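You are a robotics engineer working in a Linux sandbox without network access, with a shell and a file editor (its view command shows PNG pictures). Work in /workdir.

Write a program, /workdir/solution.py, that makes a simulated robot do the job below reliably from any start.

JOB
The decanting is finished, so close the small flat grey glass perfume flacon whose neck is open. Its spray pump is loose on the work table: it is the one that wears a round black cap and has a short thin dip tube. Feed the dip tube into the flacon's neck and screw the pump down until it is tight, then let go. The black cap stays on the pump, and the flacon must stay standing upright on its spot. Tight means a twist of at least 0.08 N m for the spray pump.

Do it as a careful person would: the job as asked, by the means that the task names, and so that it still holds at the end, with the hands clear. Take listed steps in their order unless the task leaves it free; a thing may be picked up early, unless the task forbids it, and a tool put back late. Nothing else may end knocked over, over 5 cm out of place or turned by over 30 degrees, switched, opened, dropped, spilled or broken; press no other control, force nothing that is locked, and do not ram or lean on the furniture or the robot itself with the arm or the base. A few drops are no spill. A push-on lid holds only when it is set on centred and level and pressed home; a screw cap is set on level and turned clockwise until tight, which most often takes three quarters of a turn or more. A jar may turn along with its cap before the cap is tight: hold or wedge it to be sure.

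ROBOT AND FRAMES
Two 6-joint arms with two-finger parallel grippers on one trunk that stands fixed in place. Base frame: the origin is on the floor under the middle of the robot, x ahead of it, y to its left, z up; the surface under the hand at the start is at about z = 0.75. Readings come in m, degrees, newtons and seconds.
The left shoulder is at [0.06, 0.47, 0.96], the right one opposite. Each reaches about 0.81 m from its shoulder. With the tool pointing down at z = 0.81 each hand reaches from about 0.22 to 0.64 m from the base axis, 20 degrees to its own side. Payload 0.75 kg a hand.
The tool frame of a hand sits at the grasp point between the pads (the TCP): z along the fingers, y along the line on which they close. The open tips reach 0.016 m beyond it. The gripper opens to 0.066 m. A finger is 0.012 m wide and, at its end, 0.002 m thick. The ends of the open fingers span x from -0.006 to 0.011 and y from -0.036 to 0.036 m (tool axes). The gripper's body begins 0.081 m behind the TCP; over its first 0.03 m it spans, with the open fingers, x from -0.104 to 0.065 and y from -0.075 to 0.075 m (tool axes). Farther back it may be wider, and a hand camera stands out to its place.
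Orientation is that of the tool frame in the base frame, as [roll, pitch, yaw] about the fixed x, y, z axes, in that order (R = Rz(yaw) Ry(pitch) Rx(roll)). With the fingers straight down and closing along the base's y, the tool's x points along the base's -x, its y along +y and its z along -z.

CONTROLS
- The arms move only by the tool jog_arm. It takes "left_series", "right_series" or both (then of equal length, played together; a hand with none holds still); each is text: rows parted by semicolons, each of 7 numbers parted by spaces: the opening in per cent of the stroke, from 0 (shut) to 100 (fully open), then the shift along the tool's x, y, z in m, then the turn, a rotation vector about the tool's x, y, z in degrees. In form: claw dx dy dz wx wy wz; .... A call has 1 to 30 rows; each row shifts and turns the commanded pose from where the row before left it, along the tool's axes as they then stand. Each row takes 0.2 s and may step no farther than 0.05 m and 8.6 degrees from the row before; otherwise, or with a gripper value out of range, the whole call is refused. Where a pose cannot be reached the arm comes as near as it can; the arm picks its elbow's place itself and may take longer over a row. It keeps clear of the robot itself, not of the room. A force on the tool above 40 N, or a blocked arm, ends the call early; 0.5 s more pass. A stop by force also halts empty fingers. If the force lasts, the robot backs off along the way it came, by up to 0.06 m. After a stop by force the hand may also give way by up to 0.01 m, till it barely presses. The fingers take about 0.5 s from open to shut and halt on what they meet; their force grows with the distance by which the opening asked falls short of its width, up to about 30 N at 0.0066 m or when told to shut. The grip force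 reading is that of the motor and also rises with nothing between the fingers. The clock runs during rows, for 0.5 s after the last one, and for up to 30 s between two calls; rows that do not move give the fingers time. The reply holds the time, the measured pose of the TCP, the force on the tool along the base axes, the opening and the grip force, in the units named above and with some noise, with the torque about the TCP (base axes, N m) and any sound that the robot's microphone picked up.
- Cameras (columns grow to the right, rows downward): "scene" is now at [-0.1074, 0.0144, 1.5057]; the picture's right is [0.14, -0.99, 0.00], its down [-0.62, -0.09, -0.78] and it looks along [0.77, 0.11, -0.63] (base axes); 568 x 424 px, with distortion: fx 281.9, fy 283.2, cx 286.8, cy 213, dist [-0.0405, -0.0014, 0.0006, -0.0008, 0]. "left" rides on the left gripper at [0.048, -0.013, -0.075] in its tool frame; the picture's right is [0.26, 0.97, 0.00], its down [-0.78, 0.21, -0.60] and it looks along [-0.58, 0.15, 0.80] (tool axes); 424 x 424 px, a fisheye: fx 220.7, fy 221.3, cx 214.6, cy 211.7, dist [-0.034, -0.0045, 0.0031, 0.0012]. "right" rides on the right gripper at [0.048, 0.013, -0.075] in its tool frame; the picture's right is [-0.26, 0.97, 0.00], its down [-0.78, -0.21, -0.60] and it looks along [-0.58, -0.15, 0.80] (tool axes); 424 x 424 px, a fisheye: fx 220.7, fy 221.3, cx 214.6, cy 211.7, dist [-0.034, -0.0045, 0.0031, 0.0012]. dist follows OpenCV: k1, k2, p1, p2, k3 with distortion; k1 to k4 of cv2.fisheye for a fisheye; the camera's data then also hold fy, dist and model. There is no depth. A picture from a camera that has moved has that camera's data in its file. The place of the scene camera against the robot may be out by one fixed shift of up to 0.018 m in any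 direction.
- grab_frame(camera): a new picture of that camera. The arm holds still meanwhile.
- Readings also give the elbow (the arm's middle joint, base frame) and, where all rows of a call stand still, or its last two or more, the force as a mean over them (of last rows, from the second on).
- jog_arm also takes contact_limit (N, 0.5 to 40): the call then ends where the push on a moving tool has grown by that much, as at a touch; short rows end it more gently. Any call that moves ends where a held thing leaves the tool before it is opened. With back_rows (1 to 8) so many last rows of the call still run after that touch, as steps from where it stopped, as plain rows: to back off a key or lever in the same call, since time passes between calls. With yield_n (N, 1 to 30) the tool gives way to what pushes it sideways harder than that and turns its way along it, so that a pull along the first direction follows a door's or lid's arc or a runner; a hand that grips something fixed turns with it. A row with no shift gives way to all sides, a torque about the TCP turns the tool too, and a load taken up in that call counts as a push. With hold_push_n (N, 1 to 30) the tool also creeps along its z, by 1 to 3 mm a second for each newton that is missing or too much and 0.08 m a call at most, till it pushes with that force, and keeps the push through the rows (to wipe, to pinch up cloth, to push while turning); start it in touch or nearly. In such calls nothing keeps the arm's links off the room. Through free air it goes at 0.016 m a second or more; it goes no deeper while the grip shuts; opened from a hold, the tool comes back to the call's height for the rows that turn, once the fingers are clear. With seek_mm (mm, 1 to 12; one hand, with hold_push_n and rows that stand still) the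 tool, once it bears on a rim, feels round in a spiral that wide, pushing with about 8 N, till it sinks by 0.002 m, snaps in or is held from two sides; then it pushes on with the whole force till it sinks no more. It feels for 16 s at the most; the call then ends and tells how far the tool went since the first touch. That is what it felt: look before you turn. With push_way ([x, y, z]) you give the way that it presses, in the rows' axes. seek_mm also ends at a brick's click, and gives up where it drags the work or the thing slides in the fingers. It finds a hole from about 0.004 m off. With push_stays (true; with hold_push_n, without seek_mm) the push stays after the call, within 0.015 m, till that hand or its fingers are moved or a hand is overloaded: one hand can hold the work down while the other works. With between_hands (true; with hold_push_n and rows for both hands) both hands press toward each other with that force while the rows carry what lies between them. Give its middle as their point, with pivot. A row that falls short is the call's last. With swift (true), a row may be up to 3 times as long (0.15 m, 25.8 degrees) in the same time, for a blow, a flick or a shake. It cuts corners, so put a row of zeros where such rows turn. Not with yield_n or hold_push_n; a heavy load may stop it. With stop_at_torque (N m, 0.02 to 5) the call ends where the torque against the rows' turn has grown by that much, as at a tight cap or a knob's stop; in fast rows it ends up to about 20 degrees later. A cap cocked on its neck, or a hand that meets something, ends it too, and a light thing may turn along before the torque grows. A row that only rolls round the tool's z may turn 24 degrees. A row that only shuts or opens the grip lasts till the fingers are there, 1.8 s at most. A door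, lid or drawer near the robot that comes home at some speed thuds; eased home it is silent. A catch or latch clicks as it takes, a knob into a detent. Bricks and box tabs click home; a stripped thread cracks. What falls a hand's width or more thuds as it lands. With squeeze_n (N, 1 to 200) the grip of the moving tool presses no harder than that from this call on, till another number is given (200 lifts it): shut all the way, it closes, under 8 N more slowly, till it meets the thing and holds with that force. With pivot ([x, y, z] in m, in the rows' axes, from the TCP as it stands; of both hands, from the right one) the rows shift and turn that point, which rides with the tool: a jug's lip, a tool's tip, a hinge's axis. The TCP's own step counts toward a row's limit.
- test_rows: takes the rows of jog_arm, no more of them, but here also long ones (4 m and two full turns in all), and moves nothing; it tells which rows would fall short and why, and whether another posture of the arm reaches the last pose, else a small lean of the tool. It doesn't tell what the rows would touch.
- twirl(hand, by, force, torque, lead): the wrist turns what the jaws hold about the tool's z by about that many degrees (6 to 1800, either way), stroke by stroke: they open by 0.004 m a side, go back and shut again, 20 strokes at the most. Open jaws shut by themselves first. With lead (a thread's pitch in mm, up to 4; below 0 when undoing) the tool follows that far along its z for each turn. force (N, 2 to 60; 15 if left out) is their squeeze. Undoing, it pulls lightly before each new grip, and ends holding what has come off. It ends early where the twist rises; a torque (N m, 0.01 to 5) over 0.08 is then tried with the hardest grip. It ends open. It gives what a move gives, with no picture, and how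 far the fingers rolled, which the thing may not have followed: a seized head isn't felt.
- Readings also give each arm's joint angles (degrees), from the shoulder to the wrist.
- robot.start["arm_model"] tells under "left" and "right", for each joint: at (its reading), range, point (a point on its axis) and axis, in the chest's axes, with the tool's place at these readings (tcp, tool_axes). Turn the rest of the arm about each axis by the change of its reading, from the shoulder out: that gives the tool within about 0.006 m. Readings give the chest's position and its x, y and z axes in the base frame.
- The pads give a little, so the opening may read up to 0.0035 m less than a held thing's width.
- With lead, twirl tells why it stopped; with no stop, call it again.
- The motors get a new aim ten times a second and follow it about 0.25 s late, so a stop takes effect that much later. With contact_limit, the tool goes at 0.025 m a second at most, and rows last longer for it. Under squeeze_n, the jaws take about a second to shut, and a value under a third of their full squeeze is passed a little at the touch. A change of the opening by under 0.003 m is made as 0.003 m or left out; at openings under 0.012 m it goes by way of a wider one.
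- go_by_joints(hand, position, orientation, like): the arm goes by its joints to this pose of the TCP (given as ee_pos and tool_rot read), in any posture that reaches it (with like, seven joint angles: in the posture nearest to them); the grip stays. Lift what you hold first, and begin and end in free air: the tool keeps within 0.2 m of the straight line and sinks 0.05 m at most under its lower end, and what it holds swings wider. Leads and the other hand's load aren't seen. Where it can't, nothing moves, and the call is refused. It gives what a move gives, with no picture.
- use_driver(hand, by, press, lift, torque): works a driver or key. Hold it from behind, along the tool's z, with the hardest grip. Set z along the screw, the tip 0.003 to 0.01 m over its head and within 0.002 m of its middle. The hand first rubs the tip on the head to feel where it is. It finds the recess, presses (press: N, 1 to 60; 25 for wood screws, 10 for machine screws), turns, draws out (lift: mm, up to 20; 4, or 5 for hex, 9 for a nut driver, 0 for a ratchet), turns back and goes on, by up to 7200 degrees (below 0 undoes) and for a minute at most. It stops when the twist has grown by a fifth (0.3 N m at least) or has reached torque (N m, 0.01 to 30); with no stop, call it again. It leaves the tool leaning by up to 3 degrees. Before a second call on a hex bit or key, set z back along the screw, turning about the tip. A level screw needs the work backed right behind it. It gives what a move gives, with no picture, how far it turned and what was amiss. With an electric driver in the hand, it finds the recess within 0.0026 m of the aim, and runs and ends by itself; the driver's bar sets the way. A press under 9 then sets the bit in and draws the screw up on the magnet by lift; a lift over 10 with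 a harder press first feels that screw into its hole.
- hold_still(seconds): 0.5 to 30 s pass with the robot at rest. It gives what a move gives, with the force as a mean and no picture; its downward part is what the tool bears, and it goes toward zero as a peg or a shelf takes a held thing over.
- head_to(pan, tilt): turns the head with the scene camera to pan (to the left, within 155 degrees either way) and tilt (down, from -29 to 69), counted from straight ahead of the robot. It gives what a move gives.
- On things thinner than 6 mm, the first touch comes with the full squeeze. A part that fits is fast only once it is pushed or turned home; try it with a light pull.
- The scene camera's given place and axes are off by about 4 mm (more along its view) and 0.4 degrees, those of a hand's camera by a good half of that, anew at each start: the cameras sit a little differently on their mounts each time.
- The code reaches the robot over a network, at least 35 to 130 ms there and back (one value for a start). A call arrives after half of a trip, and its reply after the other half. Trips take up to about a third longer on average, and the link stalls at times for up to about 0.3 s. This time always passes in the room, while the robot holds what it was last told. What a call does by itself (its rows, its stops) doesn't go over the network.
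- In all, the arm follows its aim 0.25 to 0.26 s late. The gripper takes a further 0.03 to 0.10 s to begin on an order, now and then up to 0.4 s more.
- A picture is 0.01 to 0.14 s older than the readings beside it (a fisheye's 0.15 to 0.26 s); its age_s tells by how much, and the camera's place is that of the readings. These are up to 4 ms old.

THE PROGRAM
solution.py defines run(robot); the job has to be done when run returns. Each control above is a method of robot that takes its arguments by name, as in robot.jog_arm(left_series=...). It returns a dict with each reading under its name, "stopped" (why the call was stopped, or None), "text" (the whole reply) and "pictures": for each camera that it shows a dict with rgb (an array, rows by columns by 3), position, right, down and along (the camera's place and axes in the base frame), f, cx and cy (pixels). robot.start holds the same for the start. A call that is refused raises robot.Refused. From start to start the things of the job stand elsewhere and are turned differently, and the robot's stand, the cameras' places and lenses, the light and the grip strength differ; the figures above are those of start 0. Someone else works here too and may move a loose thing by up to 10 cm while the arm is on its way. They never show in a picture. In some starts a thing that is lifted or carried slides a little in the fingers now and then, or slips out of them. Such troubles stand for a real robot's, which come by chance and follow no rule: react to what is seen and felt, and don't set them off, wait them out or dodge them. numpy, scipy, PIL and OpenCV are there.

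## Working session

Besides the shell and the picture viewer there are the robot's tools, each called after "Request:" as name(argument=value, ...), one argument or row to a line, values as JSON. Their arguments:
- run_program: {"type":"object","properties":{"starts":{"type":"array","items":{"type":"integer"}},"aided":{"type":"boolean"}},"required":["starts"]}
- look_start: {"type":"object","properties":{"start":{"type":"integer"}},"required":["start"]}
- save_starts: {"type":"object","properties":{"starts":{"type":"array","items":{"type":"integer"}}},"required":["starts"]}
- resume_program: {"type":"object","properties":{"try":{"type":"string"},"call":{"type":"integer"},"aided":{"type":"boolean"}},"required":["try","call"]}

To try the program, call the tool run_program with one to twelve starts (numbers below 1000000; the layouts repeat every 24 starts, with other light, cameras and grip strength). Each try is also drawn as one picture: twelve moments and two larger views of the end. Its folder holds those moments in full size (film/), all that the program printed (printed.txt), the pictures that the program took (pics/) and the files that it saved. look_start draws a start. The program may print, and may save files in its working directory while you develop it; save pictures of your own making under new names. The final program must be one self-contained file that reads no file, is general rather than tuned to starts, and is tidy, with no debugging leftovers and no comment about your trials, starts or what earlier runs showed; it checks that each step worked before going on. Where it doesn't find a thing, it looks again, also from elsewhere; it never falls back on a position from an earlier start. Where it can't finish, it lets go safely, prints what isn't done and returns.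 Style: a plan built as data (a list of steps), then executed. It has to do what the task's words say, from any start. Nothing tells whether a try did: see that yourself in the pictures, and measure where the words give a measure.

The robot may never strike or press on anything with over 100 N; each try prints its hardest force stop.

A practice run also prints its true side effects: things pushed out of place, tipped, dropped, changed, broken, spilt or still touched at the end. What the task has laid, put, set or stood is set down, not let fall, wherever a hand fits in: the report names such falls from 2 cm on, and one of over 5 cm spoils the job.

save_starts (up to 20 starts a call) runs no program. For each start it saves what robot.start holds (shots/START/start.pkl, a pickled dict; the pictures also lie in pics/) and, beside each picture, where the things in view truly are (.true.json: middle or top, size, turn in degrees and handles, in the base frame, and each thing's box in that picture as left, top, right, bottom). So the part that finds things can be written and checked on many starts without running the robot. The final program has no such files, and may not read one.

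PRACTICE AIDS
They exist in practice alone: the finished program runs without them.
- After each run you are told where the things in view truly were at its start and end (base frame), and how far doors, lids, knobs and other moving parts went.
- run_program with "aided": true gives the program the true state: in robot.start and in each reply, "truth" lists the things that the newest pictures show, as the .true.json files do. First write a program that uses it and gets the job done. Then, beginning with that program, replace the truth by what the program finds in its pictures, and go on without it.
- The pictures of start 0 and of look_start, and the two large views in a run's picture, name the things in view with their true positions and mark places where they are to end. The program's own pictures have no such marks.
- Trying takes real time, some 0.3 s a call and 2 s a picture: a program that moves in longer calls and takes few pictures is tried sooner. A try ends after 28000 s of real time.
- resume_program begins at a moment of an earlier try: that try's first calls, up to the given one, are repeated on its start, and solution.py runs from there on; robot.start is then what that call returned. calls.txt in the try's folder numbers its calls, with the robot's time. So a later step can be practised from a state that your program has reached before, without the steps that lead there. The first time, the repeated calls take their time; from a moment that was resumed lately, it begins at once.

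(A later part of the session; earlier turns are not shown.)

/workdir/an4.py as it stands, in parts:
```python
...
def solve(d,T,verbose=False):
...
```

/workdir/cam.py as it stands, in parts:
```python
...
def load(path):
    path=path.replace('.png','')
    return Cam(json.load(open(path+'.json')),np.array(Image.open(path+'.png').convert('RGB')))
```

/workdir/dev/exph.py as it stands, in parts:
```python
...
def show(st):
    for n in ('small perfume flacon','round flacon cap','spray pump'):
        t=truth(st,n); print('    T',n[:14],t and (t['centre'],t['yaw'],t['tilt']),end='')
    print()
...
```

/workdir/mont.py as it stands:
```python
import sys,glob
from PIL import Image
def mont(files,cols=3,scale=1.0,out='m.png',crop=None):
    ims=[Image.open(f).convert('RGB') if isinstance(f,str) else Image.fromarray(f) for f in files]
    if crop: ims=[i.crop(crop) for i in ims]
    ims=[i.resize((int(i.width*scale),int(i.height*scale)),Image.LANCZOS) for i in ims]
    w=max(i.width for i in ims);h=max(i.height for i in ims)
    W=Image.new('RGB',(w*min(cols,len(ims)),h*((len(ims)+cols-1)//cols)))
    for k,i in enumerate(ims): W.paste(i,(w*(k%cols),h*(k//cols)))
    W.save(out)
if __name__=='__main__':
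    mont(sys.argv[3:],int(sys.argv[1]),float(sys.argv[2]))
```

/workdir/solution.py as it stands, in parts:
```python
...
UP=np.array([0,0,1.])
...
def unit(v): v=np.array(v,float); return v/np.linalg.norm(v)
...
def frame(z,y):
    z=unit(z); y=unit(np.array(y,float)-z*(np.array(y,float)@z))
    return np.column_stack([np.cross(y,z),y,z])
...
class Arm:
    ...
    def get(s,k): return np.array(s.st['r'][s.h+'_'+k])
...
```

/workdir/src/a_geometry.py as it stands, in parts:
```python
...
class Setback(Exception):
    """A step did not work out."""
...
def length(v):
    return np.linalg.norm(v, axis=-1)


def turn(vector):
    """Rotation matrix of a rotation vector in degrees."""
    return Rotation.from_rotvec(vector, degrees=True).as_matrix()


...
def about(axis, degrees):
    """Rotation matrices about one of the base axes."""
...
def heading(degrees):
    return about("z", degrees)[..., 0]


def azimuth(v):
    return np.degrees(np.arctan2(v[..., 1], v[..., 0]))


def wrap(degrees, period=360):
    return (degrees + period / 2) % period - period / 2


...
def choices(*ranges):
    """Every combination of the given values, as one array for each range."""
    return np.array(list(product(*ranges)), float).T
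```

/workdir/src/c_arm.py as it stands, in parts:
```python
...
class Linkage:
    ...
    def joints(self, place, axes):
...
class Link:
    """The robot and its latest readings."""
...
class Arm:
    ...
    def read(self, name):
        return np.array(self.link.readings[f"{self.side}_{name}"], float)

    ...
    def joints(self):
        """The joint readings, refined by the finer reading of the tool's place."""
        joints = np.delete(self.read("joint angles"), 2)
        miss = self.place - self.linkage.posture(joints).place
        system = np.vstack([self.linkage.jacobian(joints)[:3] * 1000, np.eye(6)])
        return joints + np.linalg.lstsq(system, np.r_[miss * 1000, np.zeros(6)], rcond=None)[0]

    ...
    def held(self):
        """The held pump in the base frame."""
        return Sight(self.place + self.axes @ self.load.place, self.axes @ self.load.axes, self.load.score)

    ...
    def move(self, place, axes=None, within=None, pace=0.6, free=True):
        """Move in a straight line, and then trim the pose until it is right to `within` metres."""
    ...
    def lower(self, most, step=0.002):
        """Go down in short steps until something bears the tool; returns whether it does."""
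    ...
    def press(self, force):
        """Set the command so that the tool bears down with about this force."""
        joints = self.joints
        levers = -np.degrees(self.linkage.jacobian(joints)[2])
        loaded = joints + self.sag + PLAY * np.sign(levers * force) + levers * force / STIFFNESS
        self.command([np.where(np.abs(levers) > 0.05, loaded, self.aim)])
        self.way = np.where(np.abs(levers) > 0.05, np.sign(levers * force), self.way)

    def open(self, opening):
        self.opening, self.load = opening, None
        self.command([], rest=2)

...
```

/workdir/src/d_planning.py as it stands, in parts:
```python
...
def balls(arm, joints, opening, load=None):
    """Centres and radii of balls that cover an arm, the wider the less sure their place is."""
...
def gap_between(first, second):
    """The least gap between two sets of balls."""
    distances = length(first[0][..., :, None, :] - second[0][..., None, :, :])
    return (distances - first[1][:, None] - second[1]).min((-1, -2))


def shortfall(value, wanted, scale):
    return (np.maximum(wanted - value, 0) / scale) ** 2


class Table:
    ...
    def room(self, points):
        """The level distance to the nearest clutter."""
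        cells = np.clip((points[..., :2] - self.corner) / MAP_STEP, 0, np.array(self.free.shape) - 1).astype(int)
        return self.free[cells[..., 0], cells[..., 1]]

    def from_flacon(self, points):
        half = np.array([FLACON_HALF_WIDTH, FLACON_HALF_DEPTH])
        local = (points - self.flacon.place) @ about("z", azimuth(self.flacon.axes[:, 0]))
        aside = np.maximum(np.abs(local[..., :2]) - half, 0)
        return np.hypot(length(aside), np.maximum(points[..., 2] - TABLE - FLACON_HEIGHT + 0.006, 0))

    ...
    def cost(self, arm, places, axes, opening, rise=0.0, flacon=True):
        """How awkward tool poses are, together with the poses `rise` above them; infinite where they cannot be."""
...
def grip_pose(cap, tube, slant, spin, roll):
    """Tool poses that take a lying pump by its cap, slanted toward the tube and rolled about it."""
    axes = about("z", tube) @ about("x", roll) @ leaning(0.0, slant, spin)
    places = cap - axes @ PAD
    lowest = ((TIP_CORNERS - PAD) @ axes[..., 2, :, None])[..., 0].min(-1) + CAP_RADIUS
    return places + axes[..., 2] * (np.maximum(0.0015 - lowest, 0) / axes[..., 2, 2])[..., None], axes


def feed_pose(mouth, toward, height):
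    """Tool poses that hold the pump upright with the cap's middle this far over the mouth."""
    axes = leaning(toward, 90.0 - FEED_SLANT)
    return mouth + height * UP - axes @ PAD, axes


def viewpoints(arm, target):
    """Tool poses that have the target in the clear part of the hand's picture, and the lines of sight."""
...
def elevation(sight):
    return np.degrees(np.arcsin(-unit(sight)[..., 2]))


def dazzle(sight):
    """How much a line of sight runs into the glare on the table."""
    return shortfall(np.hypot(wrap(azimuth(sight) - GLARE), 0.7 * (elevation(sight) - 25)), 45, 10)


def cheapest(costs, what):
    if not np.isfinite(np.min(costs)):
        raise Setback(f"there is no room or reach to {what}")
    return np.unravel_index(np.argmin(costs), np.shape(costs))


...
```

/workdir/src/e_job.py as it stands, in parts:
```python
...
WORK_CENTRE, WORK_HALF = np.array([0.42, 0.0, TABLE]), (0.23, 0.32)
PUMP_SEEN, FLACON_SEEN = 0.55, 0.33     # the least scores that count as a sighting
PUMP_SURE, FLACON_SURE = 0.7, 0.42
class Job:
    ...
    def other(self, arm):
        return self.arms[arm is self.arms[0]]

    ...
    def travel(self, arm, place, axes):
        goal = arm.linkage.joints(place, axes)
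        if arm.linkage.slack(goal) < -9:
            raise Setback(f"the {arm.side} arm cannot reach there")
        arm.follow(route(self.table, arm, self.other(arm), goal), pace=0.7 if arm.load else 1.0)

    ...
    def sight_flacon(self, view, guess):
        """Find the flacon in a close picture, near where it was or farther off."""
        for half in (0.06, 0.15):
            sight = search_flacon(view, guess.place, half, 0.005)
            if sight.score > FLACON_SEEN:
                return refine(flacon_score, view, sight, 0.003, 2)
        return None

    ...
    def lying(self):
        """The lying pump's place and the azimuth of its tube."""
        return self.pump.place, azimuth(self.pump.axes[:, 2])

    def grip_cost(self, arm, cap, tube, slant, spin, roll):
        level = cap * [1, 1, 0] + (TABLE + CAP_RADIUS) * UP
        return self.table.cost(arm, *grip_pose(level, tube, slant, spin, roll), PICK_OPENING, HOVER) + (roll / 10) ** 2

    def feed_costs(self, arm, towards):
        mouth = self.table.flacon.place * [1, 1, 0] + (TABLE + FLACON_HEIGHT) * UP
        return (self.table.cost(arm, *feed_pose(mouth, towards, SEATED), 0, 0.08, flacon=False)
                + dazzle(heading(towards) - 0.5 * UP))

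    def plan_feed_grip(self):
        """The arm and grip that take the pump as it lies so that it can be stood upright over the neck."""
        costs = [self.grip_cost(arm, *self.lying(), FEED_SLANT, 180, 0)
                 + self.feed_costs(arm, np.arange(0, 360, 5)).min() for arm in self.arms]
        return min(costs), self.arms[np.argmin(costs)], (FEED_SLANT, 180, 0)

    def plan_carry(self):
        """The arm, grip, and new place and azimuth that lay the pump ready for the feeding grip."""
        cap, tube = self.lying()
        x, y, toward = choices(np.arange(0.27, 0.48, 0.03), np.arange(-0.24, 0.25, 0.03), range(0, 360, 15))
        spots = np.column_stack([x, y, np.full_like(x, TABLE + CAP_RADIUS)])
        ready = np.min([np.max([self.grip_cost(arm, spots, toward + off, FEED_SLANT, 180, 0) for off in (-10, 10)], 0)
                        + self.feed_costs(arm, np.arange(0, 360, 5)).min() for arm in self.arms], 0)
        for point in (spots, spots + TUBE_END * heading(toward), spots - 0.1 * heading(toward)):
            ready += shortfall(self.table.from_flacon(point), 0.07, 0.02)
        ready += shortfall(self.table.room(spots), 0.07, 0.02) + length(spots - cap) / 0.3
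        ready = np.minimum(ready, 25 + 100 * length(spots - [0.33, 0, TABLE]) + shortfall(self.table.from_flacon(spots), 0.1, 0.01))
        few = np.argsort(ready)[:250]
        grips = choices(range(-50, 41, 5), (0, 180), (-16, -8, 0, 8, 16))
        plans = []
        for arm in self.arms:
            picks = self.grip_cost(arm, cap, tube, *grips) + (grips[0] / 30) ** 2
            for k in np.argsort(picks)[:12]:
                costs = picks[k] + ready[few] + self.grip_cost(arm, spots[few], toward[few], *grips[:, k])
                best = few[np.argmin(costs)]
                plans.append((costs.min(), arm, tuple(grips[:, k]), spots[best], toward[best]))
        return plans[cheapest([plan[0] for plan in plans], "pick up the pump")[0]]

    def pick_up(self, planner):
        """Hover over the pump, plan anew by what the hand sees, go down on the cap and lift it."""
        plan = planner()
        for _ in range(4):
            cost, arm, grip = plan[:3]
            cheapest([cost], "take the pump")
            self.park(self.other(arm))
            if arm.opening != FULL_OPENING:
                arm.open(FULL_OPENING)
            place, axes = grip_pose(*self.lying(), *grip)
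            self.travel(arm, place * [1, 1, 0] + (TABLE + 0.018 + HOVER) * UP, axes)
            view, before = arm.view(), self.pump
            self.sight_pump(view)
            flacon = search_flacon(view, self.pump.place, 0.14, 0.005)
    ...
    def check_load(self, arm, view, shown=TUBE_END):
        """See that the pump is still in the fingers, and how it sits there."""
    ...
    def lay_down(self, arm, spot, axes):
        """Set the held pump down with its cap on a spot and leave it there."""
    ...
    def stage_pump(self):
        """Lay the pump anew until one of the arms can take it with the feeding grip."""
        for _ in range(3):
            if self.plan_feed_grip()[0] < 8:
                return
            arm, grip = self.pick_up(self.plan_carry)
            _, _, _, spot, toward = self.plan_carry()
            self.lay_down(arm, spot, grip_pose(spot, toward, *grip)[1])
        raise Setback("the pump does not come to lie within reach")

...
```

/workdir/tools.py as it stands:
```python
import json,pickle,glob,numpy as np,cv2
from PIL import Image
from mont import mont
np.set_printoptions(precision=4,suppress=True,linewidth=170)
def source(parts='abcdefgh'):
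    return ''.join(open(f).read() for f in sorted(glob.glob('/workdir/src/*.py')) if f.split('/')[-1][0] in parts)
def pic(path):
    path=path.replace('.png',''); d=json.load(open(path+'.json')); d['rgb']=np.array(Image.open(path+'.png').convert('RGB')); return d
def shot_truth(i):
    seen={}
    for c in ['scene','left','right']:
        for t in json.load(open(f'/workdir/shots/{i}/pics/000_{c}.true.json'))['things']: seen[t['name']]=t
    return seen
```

```bash
cd /workdir; python - <<'E'
s=open('src/e_job.py').read()
i=s.index('    def plan_carry'); j=s.index('    def pick_up')
s=s[:i]+'''    def staging_spots(self):
        """Places and azimuths at which the pump would lie well for the feeding grip, with their costs."""
        x, y, tubes = choices(np.arange(0.27, 0.48, 0.03), np.arange(-0.24, 0.25, 0.03), range(0, 360, 15))
        spots = np.column_stack([x, y, np.full_like(x, TABLE + CAP_RADIUS)])
        costs = np.min([np.maximum(*(self.grip_cost(arm, spots, tubes + off, *FEED_GRIP) for off in (-10, 10)))
                        + self.feed_costs(arm, AROUND).min() for arm in self.arms], 0)
        costs = np.minimum(costs, 25 + 100 * length(spots - MIDWAY))
        for point in (spots, spots + TUBE_END * heading(tubes), spots - 0.1 * heading(tubes)):
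            costs += shortfall(self.table.from_flacon(point), 0.07, 0.02)
        costs += shortfall(self.table.room(spots), 0.07, 0.02) + length(spots - self.pump.place) / 0.3
        few = np.argsort(costs)[:600]
        return spots[few], tubes[few], costs[few]

    def plan_carry(self):
        """The arm and grip that can take the pump as it lies and lay it on a good staging spot."""
        spots, tubes, costs = self.staging_spots()
        grips = choices(range(-50, 41, 5), (0, 180), (-16, -8, 0, 8, 16))
        plans = []
        for arm in self.arms:
            picks = self.grip_cost(arm, *self.lying(), *grips) + (grips[0] / 30) ** 2
            for k in np.argsort(picks)[:12]:
                onward = (costs + self.grip_cost(arm, spots, tubes, *grips[:, k])).min()
                plans.append((picks[k] + onward, arm, tuple(grips[:, k])))
        return min(plans, key=lambda plan: plan[0])

'''+s[j:]
s=s.replace('''        costs = [self.grip_cost(arm, *self.lying(), FEED_SLANT, 180, 0)
                 + self.feed_costs(arm, np.arange(0, 360, 5)).min() for arm in self.arms]
        return min(costs), self.arms[np.argmin(costs)], (FEED_SLANT, 180, 0)''','''        costs = [self.grip_cost(arm, *self.lying(), *FEED_GRIP) + self.feed_costs(arm, AROUND).min()
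                 for arm in self.arms]
        return min(costs), self.arms[np.argmin(costs)], FEED_GRIP''')
s=s.replace('''        return (self.table.cost(arm, *feed_pose(mouth, towards, SEATED), 0, 0.08, flacon=False)
                + dazzle(heading(towards) - 0.5 * UP))''','''        return (self.table.cost(arm, *feed_pose(mouth, towards, SEATED), 0, 0.08, flacon=False)
                + self.backdrop_cost(mouth, heading(towards) - 0.6 * UP))

    def backdrop_cost(self, target, sights):
        """How poorly a thing would stand out from what lies behind it along these lines of sight."""
        behind = target + sights * ((target[2] - TABLE) / np.maximum(-sights[..., 2:], 0.01))
        return dazzle(sights) + np.minimum(shortfall(self.table.room(behind), 0.03, 0.025), 3)''')
s=s.replace('''            cost, arm, grip = plan[:3]
''','''            cost, arm, grip = plan
''')
s=s.replace('''            _, _, _, spot, toward = self.plan_carry()
            self.lay_down(arm, spot, grip_pose(spot, toward, *grip)[1])
''','''            spots, tubes, costs = self.staging_spots()
            best = cheapest(costs + self.grip_cost(arm, spots, tubes, *grip), "lay the pump down")
            self.lay_down(arm, spots[best], grip_pose(spots[best], tubes[best], *grip)[1])
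''')
s=s.replace('''PUMP_SEEN, FLACON_SEEN =''','''MIDWAY = np.array([0.33, 0.0, TABLE])   # both arms reach here
AROUND = np.arange(0, 360, 10)
FEED_GRIP = (FEED_SLANT, 180, 0)
PUMP_SEEN, FLACON_SEEN =''')
s+='''
    # ---- feeding the tube into the neck

    def plan_feed(self):
        """The azimuth from which the feeder comes, and a pose from which the other hand watches across it."""
        arm, watcher = self.feeder, self.other(self.feeder)
        mouth = self.table.flacon.place * [1, 1, 0] + (TABLE + FLACON_HEIGHT) * UP
        places, axes, sights = viewpoints(watcher, mouth + 0.005 * UP)
        views = (self.table.cost(watcher, places, axes, FULL_OPENING) + self.backdrop_cost(mouth + 0.02 * UP, sights)
                 + (length(sights) / 0.12) ** 2 + ((elevation(sights) - 35) / 10) ** 2)
        few = np.argsort(views)[:200]
        cover = balls(watcher, watcher.linkage.joints(places[few], axes[few]), FULL_OPENING)
        lines = mouth - sights[few, None] * np.linspace(0.3, 1, 8)[:, None], np.full(8, 0.012)
        costs = self.feed_costs(arm, AROUND)[:, None] + views[few]
        for row, toward in zip(costs, AROUND):
            row += ((1 - np.abs(np.sin(np.radians(azimuth(sights[few]) - toward)))) / 0.15) ** 2
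            own = [balls(arm, arm.linkage.joints(*feed_pose(mouth, toward, h)), 0) for h in (SEATED, 0.05, 0.09)]
            gap = np.min([gap_between(cover, each) for each in own], 0)
            row += np.where(gap > 0.01, shortfall(gap, 0.035, 0.01), np.inf)
            row += shortfall(gap_between(lines, own[1]), 0.005, 0.005)
        i, k = cheapest(costs, "feed the tube and watch it")
        return AROUND[i], places[few[k]], axes[few[k]]

    def upright(self, toward):
        """Tool axes that hold the pump, as it sits in the fingers, with its tube straight down."""
        axes = feed_pose(np.zeros(3), toward, 0)[1]
        tube = axes @ self.feeder.load.axes[:, 2]
        return turn(np.degrees(np.cross(tube, -UP))) @ axes

    def come_over_neck(self):
        """Hold the pump upright over the flacon, with the other hand's camera looking on."""
        arm, watcher = self.feeder, self.other(self.feeder)
        for _ in range(3):
            toward, *watching = self.plan_feed()
            axes, before = self.upright(toward), self.table.flacon
            over = before.place * [1, 1, 0] + (TABLE + FLACON_HEIGHT + TUBE_END + 0.035) * UP
            self.travel(arm, over - axes @ arm.load.place - 0.015 * heading(toward), axes)
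            view = arm.view()
            self.check_load(arm, view)
            flacon = self.sight_flacon(view, before)
            if flacon is None:
                raise Setback("the flacon is not where it was seen")
            self.table.flacon = flacon
            if length((flacon.place - before.place)[:2]) < 0.03:
                break
        self.travel(watcher, *watching)
        self.watched = self.sight_flacon(watcher.view(), flacon)
        self.feed_axes = self.upright(toward)
        arm.move(flacon.place + (TUBE_END + 0.016) * UP - self.feed_axes @ arm.load.place, self.feed_axes, 0.002)

    def mouth_from_cap(self, doubt, shown):
        """Where the mouth lies from the pump, by the pictures of both hands.

        Gives a function of the station along the pump's axis. Each camera counts across its line of sight."""
        arm, watcher = self.feeder, self.other(self.feeder)
        view = arm.view()
        self.check_load(arm, view, shown)
        self.table.flacon = refine(flacon_score, view, self.table.flacon, doubt, 1.5)
        sightings = [(view.eye, arm.held, self.table.flacon, 0.003)]
        if self.watched:
            view = watcher.view()
            self.watched = refine(flacon_score, view, self.watched, 0.001, 1)
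            guess = arm.held._replace(place=arm.held.place + self.watched.place - self.table.flacon.place)
            pump = refine(partial(pump_score, shown=shown), view, guess, 0.004, 3)
            sightings.append((view.eye, pump, self.watched, 0.01))

        def offset(station):
            weights, total = 0, 0
            for eye, pump, flacon, depth in sightings:
                along = np.outer(*[unit(flacon.place - eye)] * 2)
                weight = (np.eye(3) - along) / 0.0005 ** 2 + along / depth ** 2
                weights = weights + weight
                total = total + weight @ (flacon.place - pump.place - station * pump.axes[:, 2])
            return np.linalg.solve(weights, total)
        self.sightings = sightings
        return offset

    def feed_tube(self):
        """Steer the tube's tip over the mouth, then the pump's housing, and lower the pump onto the neck."""
        arm = self.feeder
        for attempt in range(6):
            gap = self.mouth_from_cap(0.003 if attempt == 0 else 0.0015, TUBE_END)(TUBE_END)
            if length(gap[:2]) < 0.001 and -gap[2] < 0.009:
                break
            drop = max(-gap[2] - 0.006, 0) if length(gap[:2]) > 0.003 or attempt else max(-gap[2] - 0.009, 0)
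            arm.move(arm.place + np.r_[gap[:2], -drop], self.feed_axes, 0.0007)
        else:
            raise Setback("the tube's tip does not settle over the mouth")
        height = TUBE_END - gap[2]
        for goal in (0.038, 0.027):
            arm.move(arm.place + np.r_[gap[:2], goal - height], self.feed_axes, free=False)
            offset = self.mouth_from_cap(0.0015, goal - 0.003)
            height = -offset(0)[2]
            gap = offset(height)
        arm.move(arm.place + np.r_[gap[:2], -0.002], self.feed_axes, free=False)
        arm.lower(height - SEATED + 0.002)
        height = -self.mouth_from_cap(0.002, 0)(0)[2]
        if height > SEATED + 0.007:
            raise Setback("the pump does not go down into the neck")

    def let_go(self):
        arm = self.feeder
        arm.press(0)
        arm.open(2 * CAP_RADIUS + 0.012)
        arm.move(arm.place + 0.05 * UP - 0.02 * arm.axes[:, 2])
'''
open('src/e_job.py','w').write(s)
E
cat > src/h_plan.py <<'E'


# ---------------------------------------------------------------- the plan

Step = namedtuple("Step", "aim action")

PLAN = [
    Step("find the flacon and its pump", Job.survey),
    Step("lay the pump within reach", Job.stage_pump),
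    Step("take the pump by its cap", Job.take_pump),
    Step("hold the pump over the neck", Job.come_over_neck),
    Step("feed the tube into the neck", Job.feed_tube),
    Step("leave the pump on the neck", Job.let_go),
]


def run(robot):
    job = Job(robot)
    for step in PLAN:
        print(step.aim)
        try:
            step.action(job)
        except Setback as setback:
            print("not done:", setback)
            return
E
cat > dev/aid.py <<'E'


# ======== development wrapper
import pickle, traceback, sys
np.set_printoptions(precision=4, suppress=True, linewidth=170)
LOG = []; STATE = {'n': 0, 'truth': {}, 'time': 0}
NAMES = {'small perfume flacon': 'F', 'round flacon cap': 'C', 'spray pump': 'P'}
def _mm(v): return np.round(np.asarray(v) * 1000, 1)
_call = Link.call
def call(self, control, **a):
    r = _call(self, control, **a); STATE['n'] += 1; STATE['time'] = self.readings.get('time')
    T = {}
    for t in r.get('truth') or []:
        if t['name'] in NAMES:
            k = NAMES[t['name']]
            if k == 'P':
                c = [x for x in r['truth'] if x['name'] == 'round flacon cap']
                if not c or length(np.array(c[0]['centre']) - t['centre']) > 0.035: continue
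            T[k] = (np.array(t['centre']), t['yaw'], t['tilt'])
    if control == 'grab_frame':
        STATE['truth'] = T
        for p in r['pictures'].values(): p['n'] = STATE['n']; p['cam'] = a['camera']; p['truth'] = T
        print('  [%d t=%.0f] %s' % (STATE['n'], STATE['time'], a['camera']), ' '.join('%s%s y%.0f t%.0f' % (k, _mm(v[0]).astype(int), v[1], v[2]) for k, v in sorted(T.items())))
    elif r.get('stopped') or r.get('sound'): print('  [%d] stop' % STATE['n'], r.get('stopped'), r.get('sound'))
    return r
Link.call = call
def _kind(score): return 'flacon' if score is flacon_score else 'pump'
_refine = refine
def refine(score, view, guess, *a, **k):
    s = _refine(score, view, guess, *a, **k); kind = _kind(score); T = view.picture.get('truth', {})
    t = T.get('F' if kind == 'flacon' else 'C'); e = _mm(s.place - t[0] - (0.026 * UP if kind == 'flacon' else 0)) if t else None
    print('      %s %.2f moved %s err %s ax %s' % (kind, s.score, _mm(s.place - guess.place), e, s.axes[:, 2].round(2)))
    LOG.append(dict(op='refine', kind=kind, n=view.picture.get('n'), guess=tuple(guess), args=a, kw=getattr(score, 'keywords', {}), out=tuple(s), step=STATE.get('step')))
    PICS[view.picture.get('n')] = view.picture
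    return s
PICS = {}
_search = search
def search(score, view, *a):
    s = _search(score, view, *a); print('      search %s %.2f %s az %.0f' % (_kind(score), s.score, _mm(s.place), azimuth(s.axes[:, 0 if score is flacon_score else 2])))
    LOG.append(dict(op='search', kind=_kind(score), n=view.picture.get('n'), out=tuple(s), step=STATE.get('step'))); PICS[view.picture.get('n')] = view.picture
    return s
def _trace(cls, name, show):
    f = getattr(cls, name)
    def g(self, *a, **k):
        r = f(self, *a, **k); print('   ', name, show(self, r, *a)); return r
    setattr(cls, name, g)
_trace(Job, 'plan_carry', lambda s, r: (round(r[0], 1), r[1].side, [int(x) for x in r[2]]))
_trace(Job, 'plan_feed_grip', lambda s, r: (round(r[0], 1), r[1].side))
_trace(Job, 'plan_feed', lambda s, r: (r[0], r[1].round(3), r[2][:, 2].round(2), r[2][:, 0].round(2)))
_trace(Arm, 'shut', lambda s, r, f: (s.side, float(s.read('gripper_width')), s.place, s.read('ft_force')))
_trace(Arm, 'lower', lambda s, r, *a: (r, s.place, s.read('ft_force')))
def _gap(s, r, *a):
    T = STATE['truth']; out = 'tip %s cap %s each %s' % (_mm(r(TUBE_END)), _mm(r(0)), [_mm(f.place - p.place - TUBE_END * p.axes[:, 2]) for _, p, f, _ in s.sightings])
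    if len(T) == 3:
        m = T['F'][0] + 0.026 * UP; out += ' TRUE tip %s cap %s' % (_mm(m - T['C'][0] - (T['P'][0] - T['C'][0]) * 47 / 25), _mm(m - T['C'][0]))
    return out
_trace(Job, 'mouth_from_cap', _gap)
def _marked(step):
    def action(job):
        STATE['step'] = step.aim; print('== call', STATE['n'], 't', STATE['time']); return step.action(job)
    return step._replace(action=action)
PLAN[:] = [_marked(s) for s in PLAN]
_run = run
def run(robot):
    try: _run(robot)
    except Exception: traceback.print_exc(file=sys.stdout)
    finally: pickle.dump((LOG, PICS), open('log.pkl', 'wb'))
E
cat > build.sh <<'E'
#!/bin/bash
cd /workdir; cat src/*.py > solution.py
for f in "$@"; do cat dev/$f.py >> solution.py; done
python -c "import ast;ast.parse(open('solution.py').read())" && wc -l solution.py
E
chmod +x build.sh; ./build.sh aid
cat > t_plan.py <<'E'
from tools import *
import time
exec(source('abcde'))
class R: pass
for i in range(24):
    st=pickle.load(open(f'shots/{i}/start.pkl','rb')); r=R(); r.start=st; J=Job(r); T=shot_truth(i); t0=time.time()
    f=T['small perfume flacon']; p=T['round flacon cap']; mouth=np.array(f['centre'])+UP*.026; J.table.flacon=Sight(mouth,about('z',f['yaw']),1)
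    J.pump=Sight(np.array(p['centre']),frame(heading(p['yaw']-90),UP),1)
    out='%2d'%i
    for k in range(3):
        c,a,g=J.plan_feed_grip()
        if c<8: break
        c,a,g=J.plan_carry(); spots,tubes,costs=J.staging_spots(); b=np.argmin(costs+J.grip_cost(a,spots,tubes,*g))
        out+=' carry %s %.1f %s -> %s %d'%(a.side[0],c,[int(x) for x in g],spots[b][:2].round(2),tubes[b]); J.pump=Sight(spots[b],frame(heading(tubes[b]),UP),1)
    J.feeder=a; tw,P,A=J.plan_feed(); w=J.other(a); s=mouth-(P+A@w.camera)
    print(out,'| feed %s %.1f %d'%(a.side[0],c,wrap(tw)),'watch az %.0f el %.0f d %.2f lean %.0f camup %.1f'%(azimuth(s),elevation(s),length(s),np.degrees(np.arccos(-A[2,2])),A[2,0]),'%.1fs'%(time.time()-t0))
E
python t_plan.py
```

```text
1109 solution.py
 0 carry r 7.8 [-10, 0, -16] -> [ 0.42 -0.15] 330 | feed r 0.0 100 watch az -6 el 32 d 0.20 lean 45 camup -0.7 0.7s
 1 carry l 0.7 [-20, 0, 0] -> [0.42 0.09] 30 | feed l 0.0 -100 watch az 146 el 45 d 0.16 lean 60 camup 0.9 0.7s
 2 carry l 0.6 [-20, 0, 0] -> [0.42 0.  ] 90 | feed r 0.0 140 watch az -116 el 45 d 0.16 lean 60 camup 0.9 0.7s
 3 carry l 12.3 [-20, 0, 16] -> [ 0.36 -0.03] 105 | feed r 0.0 90 watch az -11 el 45 d 0.20 lean 60 camup 0.9 0.7s
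 4 carry l 1.2 [-15, 0, 0] -> [0.45 0.18] 30 | feed l 0.0 -10 watch az 96 el 32 d 0.20 lean 45 camup -0.7 0.7s
 5 carry l 3.1 [-40, 180, 0] -> [0.39 0.09] 60 | feed l 0.4 -30 watch az 81 el 32 d 0.20 lean 45 camup -0.7 0.7s
 6 carry l 4.7 [5, 0, -8] -> [0.45 0.15] 15 | feed l 0.0 -10 watch az 96 el 32 d 0.20 lean 45 camup -0.7 0.7s
 7 carry l 1.3 [-30, 180, 0] -> [0.45 0.  ] 90 | feed r 0.0 80 watch az -41 el 45 d 0.16 lean 60 camup 0.9 0.7s
 8 carry l 0.8 [-20, 0, 0] -> [0.42 0.09] 30 | feed l 0.0 -120 watch az 131 el 45 d 0.16 lean 60 camup 0.9 0.7s
 9 carry l 0.6 [-20, 0, 0] -> [0.42 0.03] 90 | feed r 0.0 140 watch az -116 el 45 d 0.16 lean 60 camup 0.9 0.7s
10 carry l 0.9 [-20, 180, 0] -> [0.42 0.09] 30 | feed l 0.0 -10 watch az 96 el 32 d 0.20 lean 45 camup -0.7 0.7s
11 carry l 1.4 [-30, 180, 0] -> [0.45 0.  ] 90 | feed r 0.0 140 watch az -116 el 45 d 0.16 lean 60 camup 0.9 0.6s
12 carry l 0.8 [-20, 0, 0] -> [0.42 0.09] 30 | feed l 0.1 -30 watch az 81 el 32 d 0.20 lean 45 camup -0.7 0.6s
13 carry l 0.9 [-20, 0, 0] -> [0.39 0.09] 60 | feed l 0.8 -30 watch az 81 el 32 d 0.20 lean 45 camup -0.7 0.6s
14 carry l 3.6 [-35, 0, 0] -> [0.39 0.09] 225 | feed l 0.0 -10 watch az 96 el 32 d 0.20 lean 45 camup -0.7 0.6s
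15 carry l 1.4 [-30, 180, 0] -> [0.45 0.  ] 90 | feed r 0.0 140 watch az -116 el 45 d 0.16 lean 60 camup 0.9 0.6s
16 carry l 0.3 [-10, 0, 0] -> [0.45 0.12] 270 | feed l 0.0 -10 watch az 96 el 32 d 0.20 lean 45 camup -0.7 0.6s
17 carry l 1.3 [-30, 180, 0] -> [0.45 0.  ] 90 | feed r 0.0 120 watch az -131 el 45 d 0.16 lean 60 camup 0.9 0.6s
18 carry l 1.4 [-15, 0, 0] -> [0.42 0.12] 15 | feed l 0.0 -120 watch az 131 el 45 d 0.16 lean 60 camup 0.9 0.6s
19 carry l 0.8 [-20, 0, 0] -> [0.42 0.09] 30 | feed l 0.0 -30 watch az 81 el 32 d 0.20 lean 45 camup -0.7 0.6s
20 carry l 1.6 [-30, 180, 0] -> [ 0.36 -0.06] 105 | feed r 0.0 80 watch az -41 el 45 d 0.16 lean 60 camup 0.9 0.6s
21 carry l 0.7 [-20, 0, 0] -> [0.45 0.  ] 90 | feed r 0.0 140 watch az -116 el 45 d 0.16 lean 60 camup 0.9 0.6s
22 carry l 0.7 [-20, 180, 0] -> [ 0.42 -0.03] 105 | feed r 0.0 120 watch az -131 el 45 d 0.16 lean 60 camup 0.9 0.6s
23 carry l 0.3 [-10, 0, 0] -> [0.45 0.12] 255 | feed l 0.0 -20 watch az 81 el 32 d 0.20 lean 45 camup -0.7 0.6s
```

Request:
run_program(
  starts=[25,26,31,28],
  aided=true,
)

```text
start 25: the program ran to its end; ended at 23 s after 9 calls; force stops 0; side effects: none; picture: runs/020_start25/film.png
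truly, at the start (base frame, m): small perfume flacon middle [0.37, -0.11, 0.776], turned -68.0 degrees; toner cap middle [0.601, -0.264, 0.918], turned 178.0 degrees; spray pump middle [0.451, 0.03, 0.76], turned -114.0 degrees; round flacon cap middle [0.474, 0.02, 0.76], turned -114.0 degrees; toner bottle middle [0.601, -0.264, 0.835], turned 178.0 degrees; test tube middle [0.596, 0.067, 0.832], turned 90.0 degrees; test tube middle [0.598, 0.092, 0.832], turned 90.0 degrees; test tube middle [0.6, 0.117, 0.832], turned 90.0 degrees; test tube middle [0.602, 0.142, 0.832], turned 90.0 degrees; test tube middle [0.603, 0.167, 0.832], turned 90.0 degrees; flacon cap middle [0.579, -0.179, 0.764], turned 93.0 degrees; sample cap middle [0.633, -0.239, 0.815], turned 90.0 degrees; square sample cap middle [0.631, 0.14, 0.842], turned 86.0 degrees; sample cap middle [0.642, -0.261, 0.814], turned 90.0 degrees; square sample cap middle [0.632, 0.165, 0.838], turned 98.0 degrees; lettered box lid middle [0.472, -0.504, 0.778], turned 91.0 degrees
truly, at the end (base frame, m): small perfume flacon middle [0.37, -0.11, 0.776], turned -68.0 degrees; spray pump middle [0.451, 0.03, 0.76], turned -114.0 degrees; round flacon cap middle [0.474, 0.02, 0.76], turned -114.0 degrees; test tube middle [0.596, 0.067, 0.832], turned 90.0 degrees; test tube middle [0.598, 0.092, 0.832], turned 90.0 degrees; test tube middle [0.6, 0.117, 0.832], turned 90.0 degrees; flacon cap middle [0.583, -0.071, 0.764], turned 84.0 degrees; test tube rack middle [0.613, 0.104, 0.786], turned 86.0 degrees; test tube middle [0.602, 0.142, 0.832], turned 90.0 degrees; gold-capped sample vial middle [0.627, 0.09, 0.787], turned 90.0 degrees; dropper cap middle [0.646, -0.001, 0.806], turned 125.0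 degrees; dropper bottle middle [0.646, -0.001, 0.785], turned 125.0 degrees; test tube middle [0.603, 0.167, 0.832], turned 90.0 degrees; dropper cap middle [0.666, 0.034, 0.804], turned 120.0 degrees; red-capped sample vial middle [0.632, 0.165, 0.796], turned 98.0 degrees; black perfume flacon middle [0.636, -0.077, 0.764], turned 84.0 degrees
find the flacon and its pump
== call 0 t 0
  [4 t=6] scene F[ 370 -110  776] y-68 t0
      search pump 0.62 [476.2  25.8 760.7] az 157
      search flacon 0.53 [ 375.9 -101.5  800.4] az 118
  [6 t=12] left C[474  20 760] y-114 t90 F[ 370 -110  776] y-68 t0 P[451  30 760] y-114 t90
      search pump 1.20 [467.7  23.  758.4] az 160
      search flacon 0.54 [ 369.4 -121.   798.1] az 116
lay the pump within reach
== call 7 t 16.5
    plan_feed_grip (np.float64(inf), 'left')
    plan_carry (np.float64(0.7), 'left', [-15, 0, 0])
  [9 t=22] left C[474  20 760] y-114 t90 F[ 370 -110  776] y-68 t0 P[451  30 760] y-114 t90
      search pump 1.22 [473.4  10.5 762.3] az 159
      pump 1.24 moved [-0.5 -0.1 -1.5] err [-1.1 -9.6  0.8] ax [-0.93  0.37  0.04]
      search flacon 0.56 [458.4   5.9 733.3] az 159
    plan_carry (np.float64(inf), 'left', [-50, 0, -16])
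not done: there is no room or reach to take the pump

start 26: the program ran to its end; ended at 13 s after 6 calls; force stops 0; side effects: none; picture: runs/020_start26/film.png
truly, at the start (base frame, m): small perfume flacon middle [0.291, -0.074, 0.776], turned -40.0 degrees; toner cap middle [0.601, -0.264, 0.918], turned 178.0 degrees; toner bottle middle [0.601, -0.264, 0.835], turned 178.0 degrees; flacon cap middle [0.579, -0.179, 0.764], turned 93.0 degrees; sample cap middle [0.633, -0.239, 0.815], turned 90.0 degrees; round flacon cap middle [0.474, 0.02, 0.76], turned -114.0 degrees; flacon cap middle [0.583, -0.071, 0.764], turned 84.0 degrees; white-capped sample tube middle [0.633, -0.239, 0.781], turned 90.0 degrees; green perfume flacon middle [0.631, -0.176, 0.764], turned 93.0 degrees; dropper cap middle [0.647, 0.0, 0.806], turned 125.0 degrees; black perfume flacon middle [0.636, -0.077, 0.764], turned 84.0 degrees; test tube middle [0.596, 0.067, 0.832], turned 90.0 degrees; test tube middle [0.598, 0.092, 0.832], turned 90.0 degrees; lettered box lid middle [0.472, -0.504, 0.778], turned 91.0 degrees; dropper bottle middle [0.647, 0.0, 0.785], turned 125.0 degrees; dropper cap middle [0.666, 0.035, 0.804], turned 120.0 degrees
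truly, at the end (base frame, m): small perfume flacon middle [0.291, -0.074, 0.776], turned -40.0 degrees; spray pump middle [0.451, 0.031, 0.76], turned -114.0 degrees; round flacon cap middle [0.474, 0.02, 0.76], turned -114.0 degrees; test tube middle [0.596, 0.067, 0.832], turned 90.0 degrees; test tube middle [0.598, 0.092, 0.832], turned 90.0 degrees; flacon cap middle [0.583, -0.071, 0.764], turned 84.0 degrees; test tube middle [0.6, 0.117, 0.832], turned 90.0 degrees; test tube rack middle [0.613, 0.104, 0.786], turned 86.0 degrees; dropper cap middle [0.647, 0.0, 0.806], turned 125.0 degrees; gold-capped sample vial middle [0.627, 0.09, 0.787], turned 90.0 degrees; test tube middle [0.602, 0.142, 0.832], turned 90.0 degrees; dropper bottle middle [0.647, 0.0, 0.785], turned 125.0 degrees; dropper cap middle [0.666, 0.035, 0.804], turned 120.0 degrees; test tube middle [0.603, 0.167, 0.832], turned 90.0 degrees; dropper bottle middle [0.666, 0.035, 0.783], turned 120.0 degrees; black perfume flacon middle [0.636, -0.077, 0.764], turned 84.0 degrees
find the flacon and its pump
== call 0 t 0
  [4 t=6] scene F[291 -74 776] y-40 t0
      search pump 1.01 [472.6  12.2 760.9] az 157
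      search flacon 0.60 [292.7 -82.8 801.2] az 140
lay the pump within reach
== call 4 t 6.4
    plan_feed_grip (np.float64(inf), 'left')
    plan_carry (np.float64(0.6), 'left', [-20, 0, 0])
  [6 t=13] left C[474  20 760] y-114 t90 F[291 -74 776] y-40 t0 P[451  31 760] y-114 t90
      search pump 1.25 [474.4  19.2 755.4] az 153
      pump 1.28 moved [-0.5  0.1 -3.3] err [-0.1 -0.6 -7.9] ax [-0.88  0.46  0.08]
      search flacon 0.49 [464.1  25.9 734.1] az 139
    plan_carry (np.float64(inf), 'left', [-50, 0, -16])
not done: there is no room or reach to take the pump

start 31: the program ran to its end; ended at 70 s after 48 calls; force stops 0; side effects: flacon grey overcap is still touched; picture: runs/020_start31/film.png
truly, at the start (base frame, m): small perfume flacon middle [0.559, -0.114, 0.776], turned -80.0 degrees; toner cap middle [0.651, -0.264, 0.918], turned 178.0 degrees; round flacon cap middle [0.524, 0.02, 0.76], turned -114.0 degrees; toner bottle middle [0.651, -0.264, 0.835], turned 178.0 degrees; flacon cap middle [0.629, -0.179, 0.764], turned 93.0 degrees; test tube middle [0.646, 0.067, 0.832], turned 90.0 degrees; test tube middle [0.648, 0.092, 0.832], turned 90.0 degrees; test tube middle [0.65, 0.117, 0.832], turned 90.0 degrees; test tube middle [0.652, 0.142, 0.832], turned 90.0 degrees; sample cap middle [0.683, -0.239, 0.815], turned 90.0 degrees; test tube middle [0.653, 0.167, 0.832], turned 90.0 degrees; flacon cap middle [0.633, -0.071, 0.764], turned 84.0 degrees; sample cap middle [0.692, -0.261, 0.814], turned 90.0 degrees; white-capped sample tube middle [0.683, -0.239, 0.781], turned 90.0 degrees; square sample cap middle [0.682, 0.165, 0.838], turned 98.0 degrees; wide sample cap middle [0.708, -0.26, 0.813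], turned 90.0 degrees
truly, at the end (base frame, m): small perfume flacon middle [0.559, -0.114, 0.776], turned -80.0 degrees; round flacon cap middle [0.448, 0.018, 0.877], turned 1.0 degrees; spray pump middle [0.448, 0.018, 0.852], turned 1.0 degrees; test tube middle [0.646, 0.067, 0.832], turned 90.0 degrees; test tube middle [0.648, 0.092, 0.832], turned 90.0 degrees; test tube middle [0.65, 0.117, 0.832], turned 90.0 degrees; flacon cap middle [0.633, -0.071, 0.764], turned 84.0 degrees; test tube middle [0.652, 0.142, 0.832], turned 90.0 degrees; test tube rack middle [0.663, 0.104, 0.786], turned 86.0 degrees; dropper cap middle [0.696, -0.001, 0.806], turned 125.0 degrees; test tube middle [0.653, 0.167, 0.832], turned 90.0 degrees; square sample cap middle [0.681, 0.14, 0.842], turned 86.0 degrees; dropper bottle middle [0.696, -0.001, 0.785], turned 125.0 degrees; dropper cap middle [0.716, 0.034, 0.804], turned 120.0 degrees; yellow-capped sample vial middle [0.681, 0.14, 0.798], turned 86.0 degrees; black perfume flacon middle [0.686, -0.077, 0.764], turned 84.0 degrees
 P[503  33 825] y-115 t90
      pump 1.16 moved [ 1.5  1.2 -0.1] err [10.1 -3.8 -5.8] ax [-0.9   0.41 -0.12]
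      pump 1.16 moved [ 1.6  1.2 -0.3] err [10.2 -3.9 -6. ] ax [-0.9   0.41 -0.13]
    lower (True, array([0.4476, 0.004 , 0.7653]), array([1.5, 0.6, 7.1]))
  [29 t=39] left C[450   9 760] y178 t90 F[ 559 -114  776] y-80 t0 P[451  34 760] y178 t90
      search pump 1.19 [448.1   4.5 753.4] az 90
      pump 1.21 moved [ 0.3 -1.1 -1.8] err [-1.6 -5.6 -8.4] ax [ 0.01  1.   -0.09]
    plan_feed_grip (np.float64(0.6), 'right')
take the pump by its cap
== call 29 t 38.6
    plan_feed_grip (np.float64(0.6), 'right')
  [32 t=47] right C[450   9 760] y178 t90 F[ 559 -114  776] y-80 t0 P[451  34 760] y178 t90
      search pump 1.15 [458.2  11.5 779.7] az 87
      pump 1.22 moved [-1.   2.  -9.3] err [ 7.2  4.5 10.5] ax [0.08 0.98 0.16]
      search flacon 0.53 [458.3  25.3 779.9] az 86
    plan_feed_grip (np.float64(6.0), 'right')
  [34 t=49] right C[450   9 760] y178 t90 F[ 559 -114  776] y-80 t0 P[451  34 760] y178 t90
      search pump 1.11 [458.   11.9 779.5] az 87
      pump 1.19 moved [-1.7  1.4 -8.3] err [ 6.4  4.3 11.3] ax [0.09 0.99 0.13]
      search flacon 0.54 [456.5  24.8 773.3] az 86
    plan_feed_grip (np.float64(5.8), 'right')
  [38 t=54] right C[450   9 760] y178 t90 F[ 559 -114  776] y-80 t0 P[451  34 760] y178 t90
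      pump 1.23 moved [ 0.2 -3.  -2. ] err [6.6 1.3 9.2] ax [0.09 0.99 0.14]
  [41 t=56] right C[450   9 760] y178 t90 F[ 559 -114  776] y-80 t0 P[451  34 760] y178 t90
      pump 1.32 moved [ 0.9 -3.   1.3] err [ 7.4 -1.8 10.6] ax [0.1  0.99 0.11]
    shut ('right', 0.0201, array([0.458 , 0.0012, 0.7764]), array([13.1, 11.4,  0.6]))
  [45 t=60] right C[453   4 829] y177 t89 F[ 559 -114  776] y-80 t0 P[454  29 828] y177 t89
      pump 1.44 moved [1.2 1.1 1.9] err [ 6.  -0.4 11.5] ax [0.11 0.99 0.1 ]
      pump 1.44 moved [1.2 1.  2.1] err [ 6.1 -0.5 11.7] ax [0.11 0.99 0.1 ]
hold the pump over the neck
== call 45 t 59.8
    plan_feed (np.int64(100), array([0.372, 0.032, 0.889]), array([ 0.68, -0.18, -0.71]), array([-0.68,  0.18, -0.71]))
  [48 t=69] right C[448  18 877] y1 t0 F[ 559 -114  776] y-80 t0 P[448  18 852] y1 t0
      pump 1.42 moved [ 0.2 -0.  -0.8] err [11.4 -5.4 10.2] ax [ 0.01  0.01 -1.  ]
      pump 1.42 moved [ 0.1  0.4 -0.9] err [11.3 -5.  10.1] ax [ 0.01  0.   -1.  ]
      search flacon 0.20 [466.9  81.8 786.6] az 86
      search flacon 0.31 [442.7 174.6 825.9] az 92
not done: the flacon is not where it was seen

start 28: the program ran to its end; ended at 13 s after 6 calls; force stops 0; side effects: none; picture: runs/020_start28/film.png
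truly, at the start (base frame, m): small perfume flacon middle [0.444, 0.059, 0.776], turned 131.0 degrees; test tube middle [0.653, 0.217, 0.832], turned 90.0 degrees; test tube middle [0.652, 0.192, 0.832], turned 90.0 degrees; test tube middle [0.65, 0.167, 0.832], turned 90.0 degrees; square sample cap middle [0.681, 0.19, 0.842], turned 86.0 degrees; test tube middle [0.648, 0.142, 0.832], turned 90.0 degrees; large storage basket middle [0.526, 0.532, 0.83], turned 89.0 degrees; slim glass vial middle [0.68, 0.396, 0.819], turned 88.0 degrees; white wiping cloth middle [0.525, 0.47, 0.754], its own corners [[0.588, 0.413, 0.754], [0.571, 0.542, 0.754], [0.462, 0.527, 0.754], [0.48, 0.398, 0.755]], 100% lying open; test tube middle [0.646, 0.117, 0.832], turned 90.0 degrees; slim glass vial middle [0.681, 0.414, 0.819], turned 88.0 degrees; slim glass vial middle [0.683, 0.433, 0.819], turned 88.0 degrees; sample cap middle [0.5, 0.57, 0.818], turned 90.0 degrees; spray pump middle [0.501, 0.08, 0.76], turned -114.0 degrees; slim glass vial middle [0.685, 0.452, 0.819], turned 88.0 degrees; test tube rack middle [0.663, 0.154, 0.786], turned 86.0 degrees
truly, at the end (base frame, m): small perfume flacon middle [0.444, 0.059, 0.776], turned 131.0 degrees; spray pump middle [0.501, 0.08, 0.76], turned -114.0 degrees; round flacon cap middle [0.524, 0.07, 0.76], turned -114.0 degrees; test tube middle [0.646, 0.117, 0.832], turned 90.0 degrees; test tube middle [0.648, 0.142, 0.832], turned 90.0 degrees; test tube middle [0.65, 0.167, 0.832], turned 90.0 degrees; flacon cap middle [0.633, -0.021, 0.764], turned 84.0 degrees; test tube rack middle [0.663, 0.154, 0.786], turned 86.0 degrees; test tube middle [0.652, 0.192, 0.832], turned 90.0 degrees; gold-capped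 sample vial middle [0.677, 0.14, 0.787], turned 90.0 degrees; dropper cap middle [0.696, 0.049, 0.806], turned 125.0 degrees; dropper bottle middle [0.696, 0.049, 0.785], turned 125.0 degrees; test tube middle [0.653, 0.217, 0.832], turned 90.0 degrees; yellow-capped sample vial middle [0.681, 0.19, 0.798], turned 86.0 degrees; dropper cap middle [0.716, 0.084, 0.804], turned 120.0 degrees; red-capped sample vial middle [0.682, 0.215, 0.796], turned 98.0 degrees
find the flacon and its pump
== call 0 t 0
  [4 t=7] scene F[444  59 776] y131 t0
      search pump 0.77 [523.1  71.8 760.5] az 156
      search flacon 0.52 [446.4  61.3 800.7] az 130
lay the pump within reach
== call 4 t 6.6
    plan_feed_grip (np.float64(inf), 'left')
    plan_carry (np.float64(1.7), 'left', [-15, 0, 0])
  [6 t=13] left C[524  70 760] y-114 t90 F[444  59 776] y131 t0 P[501  80 760] y-114 t90
      search pump 1.19 [523.5  66.6 762. ] az 157
      pump 1.20 moved [-0.1 -0.1 -1. ] err [-0.6 -3.5  0.9] ax [-0.92  0.4   0.03]
      search flacon 0.54 [508.   66.7 746.9] az -21
    plan_carry (np.float64(inf), 'left', [-50, 0, -16])
not done: there is no room or reach to take the pump
```

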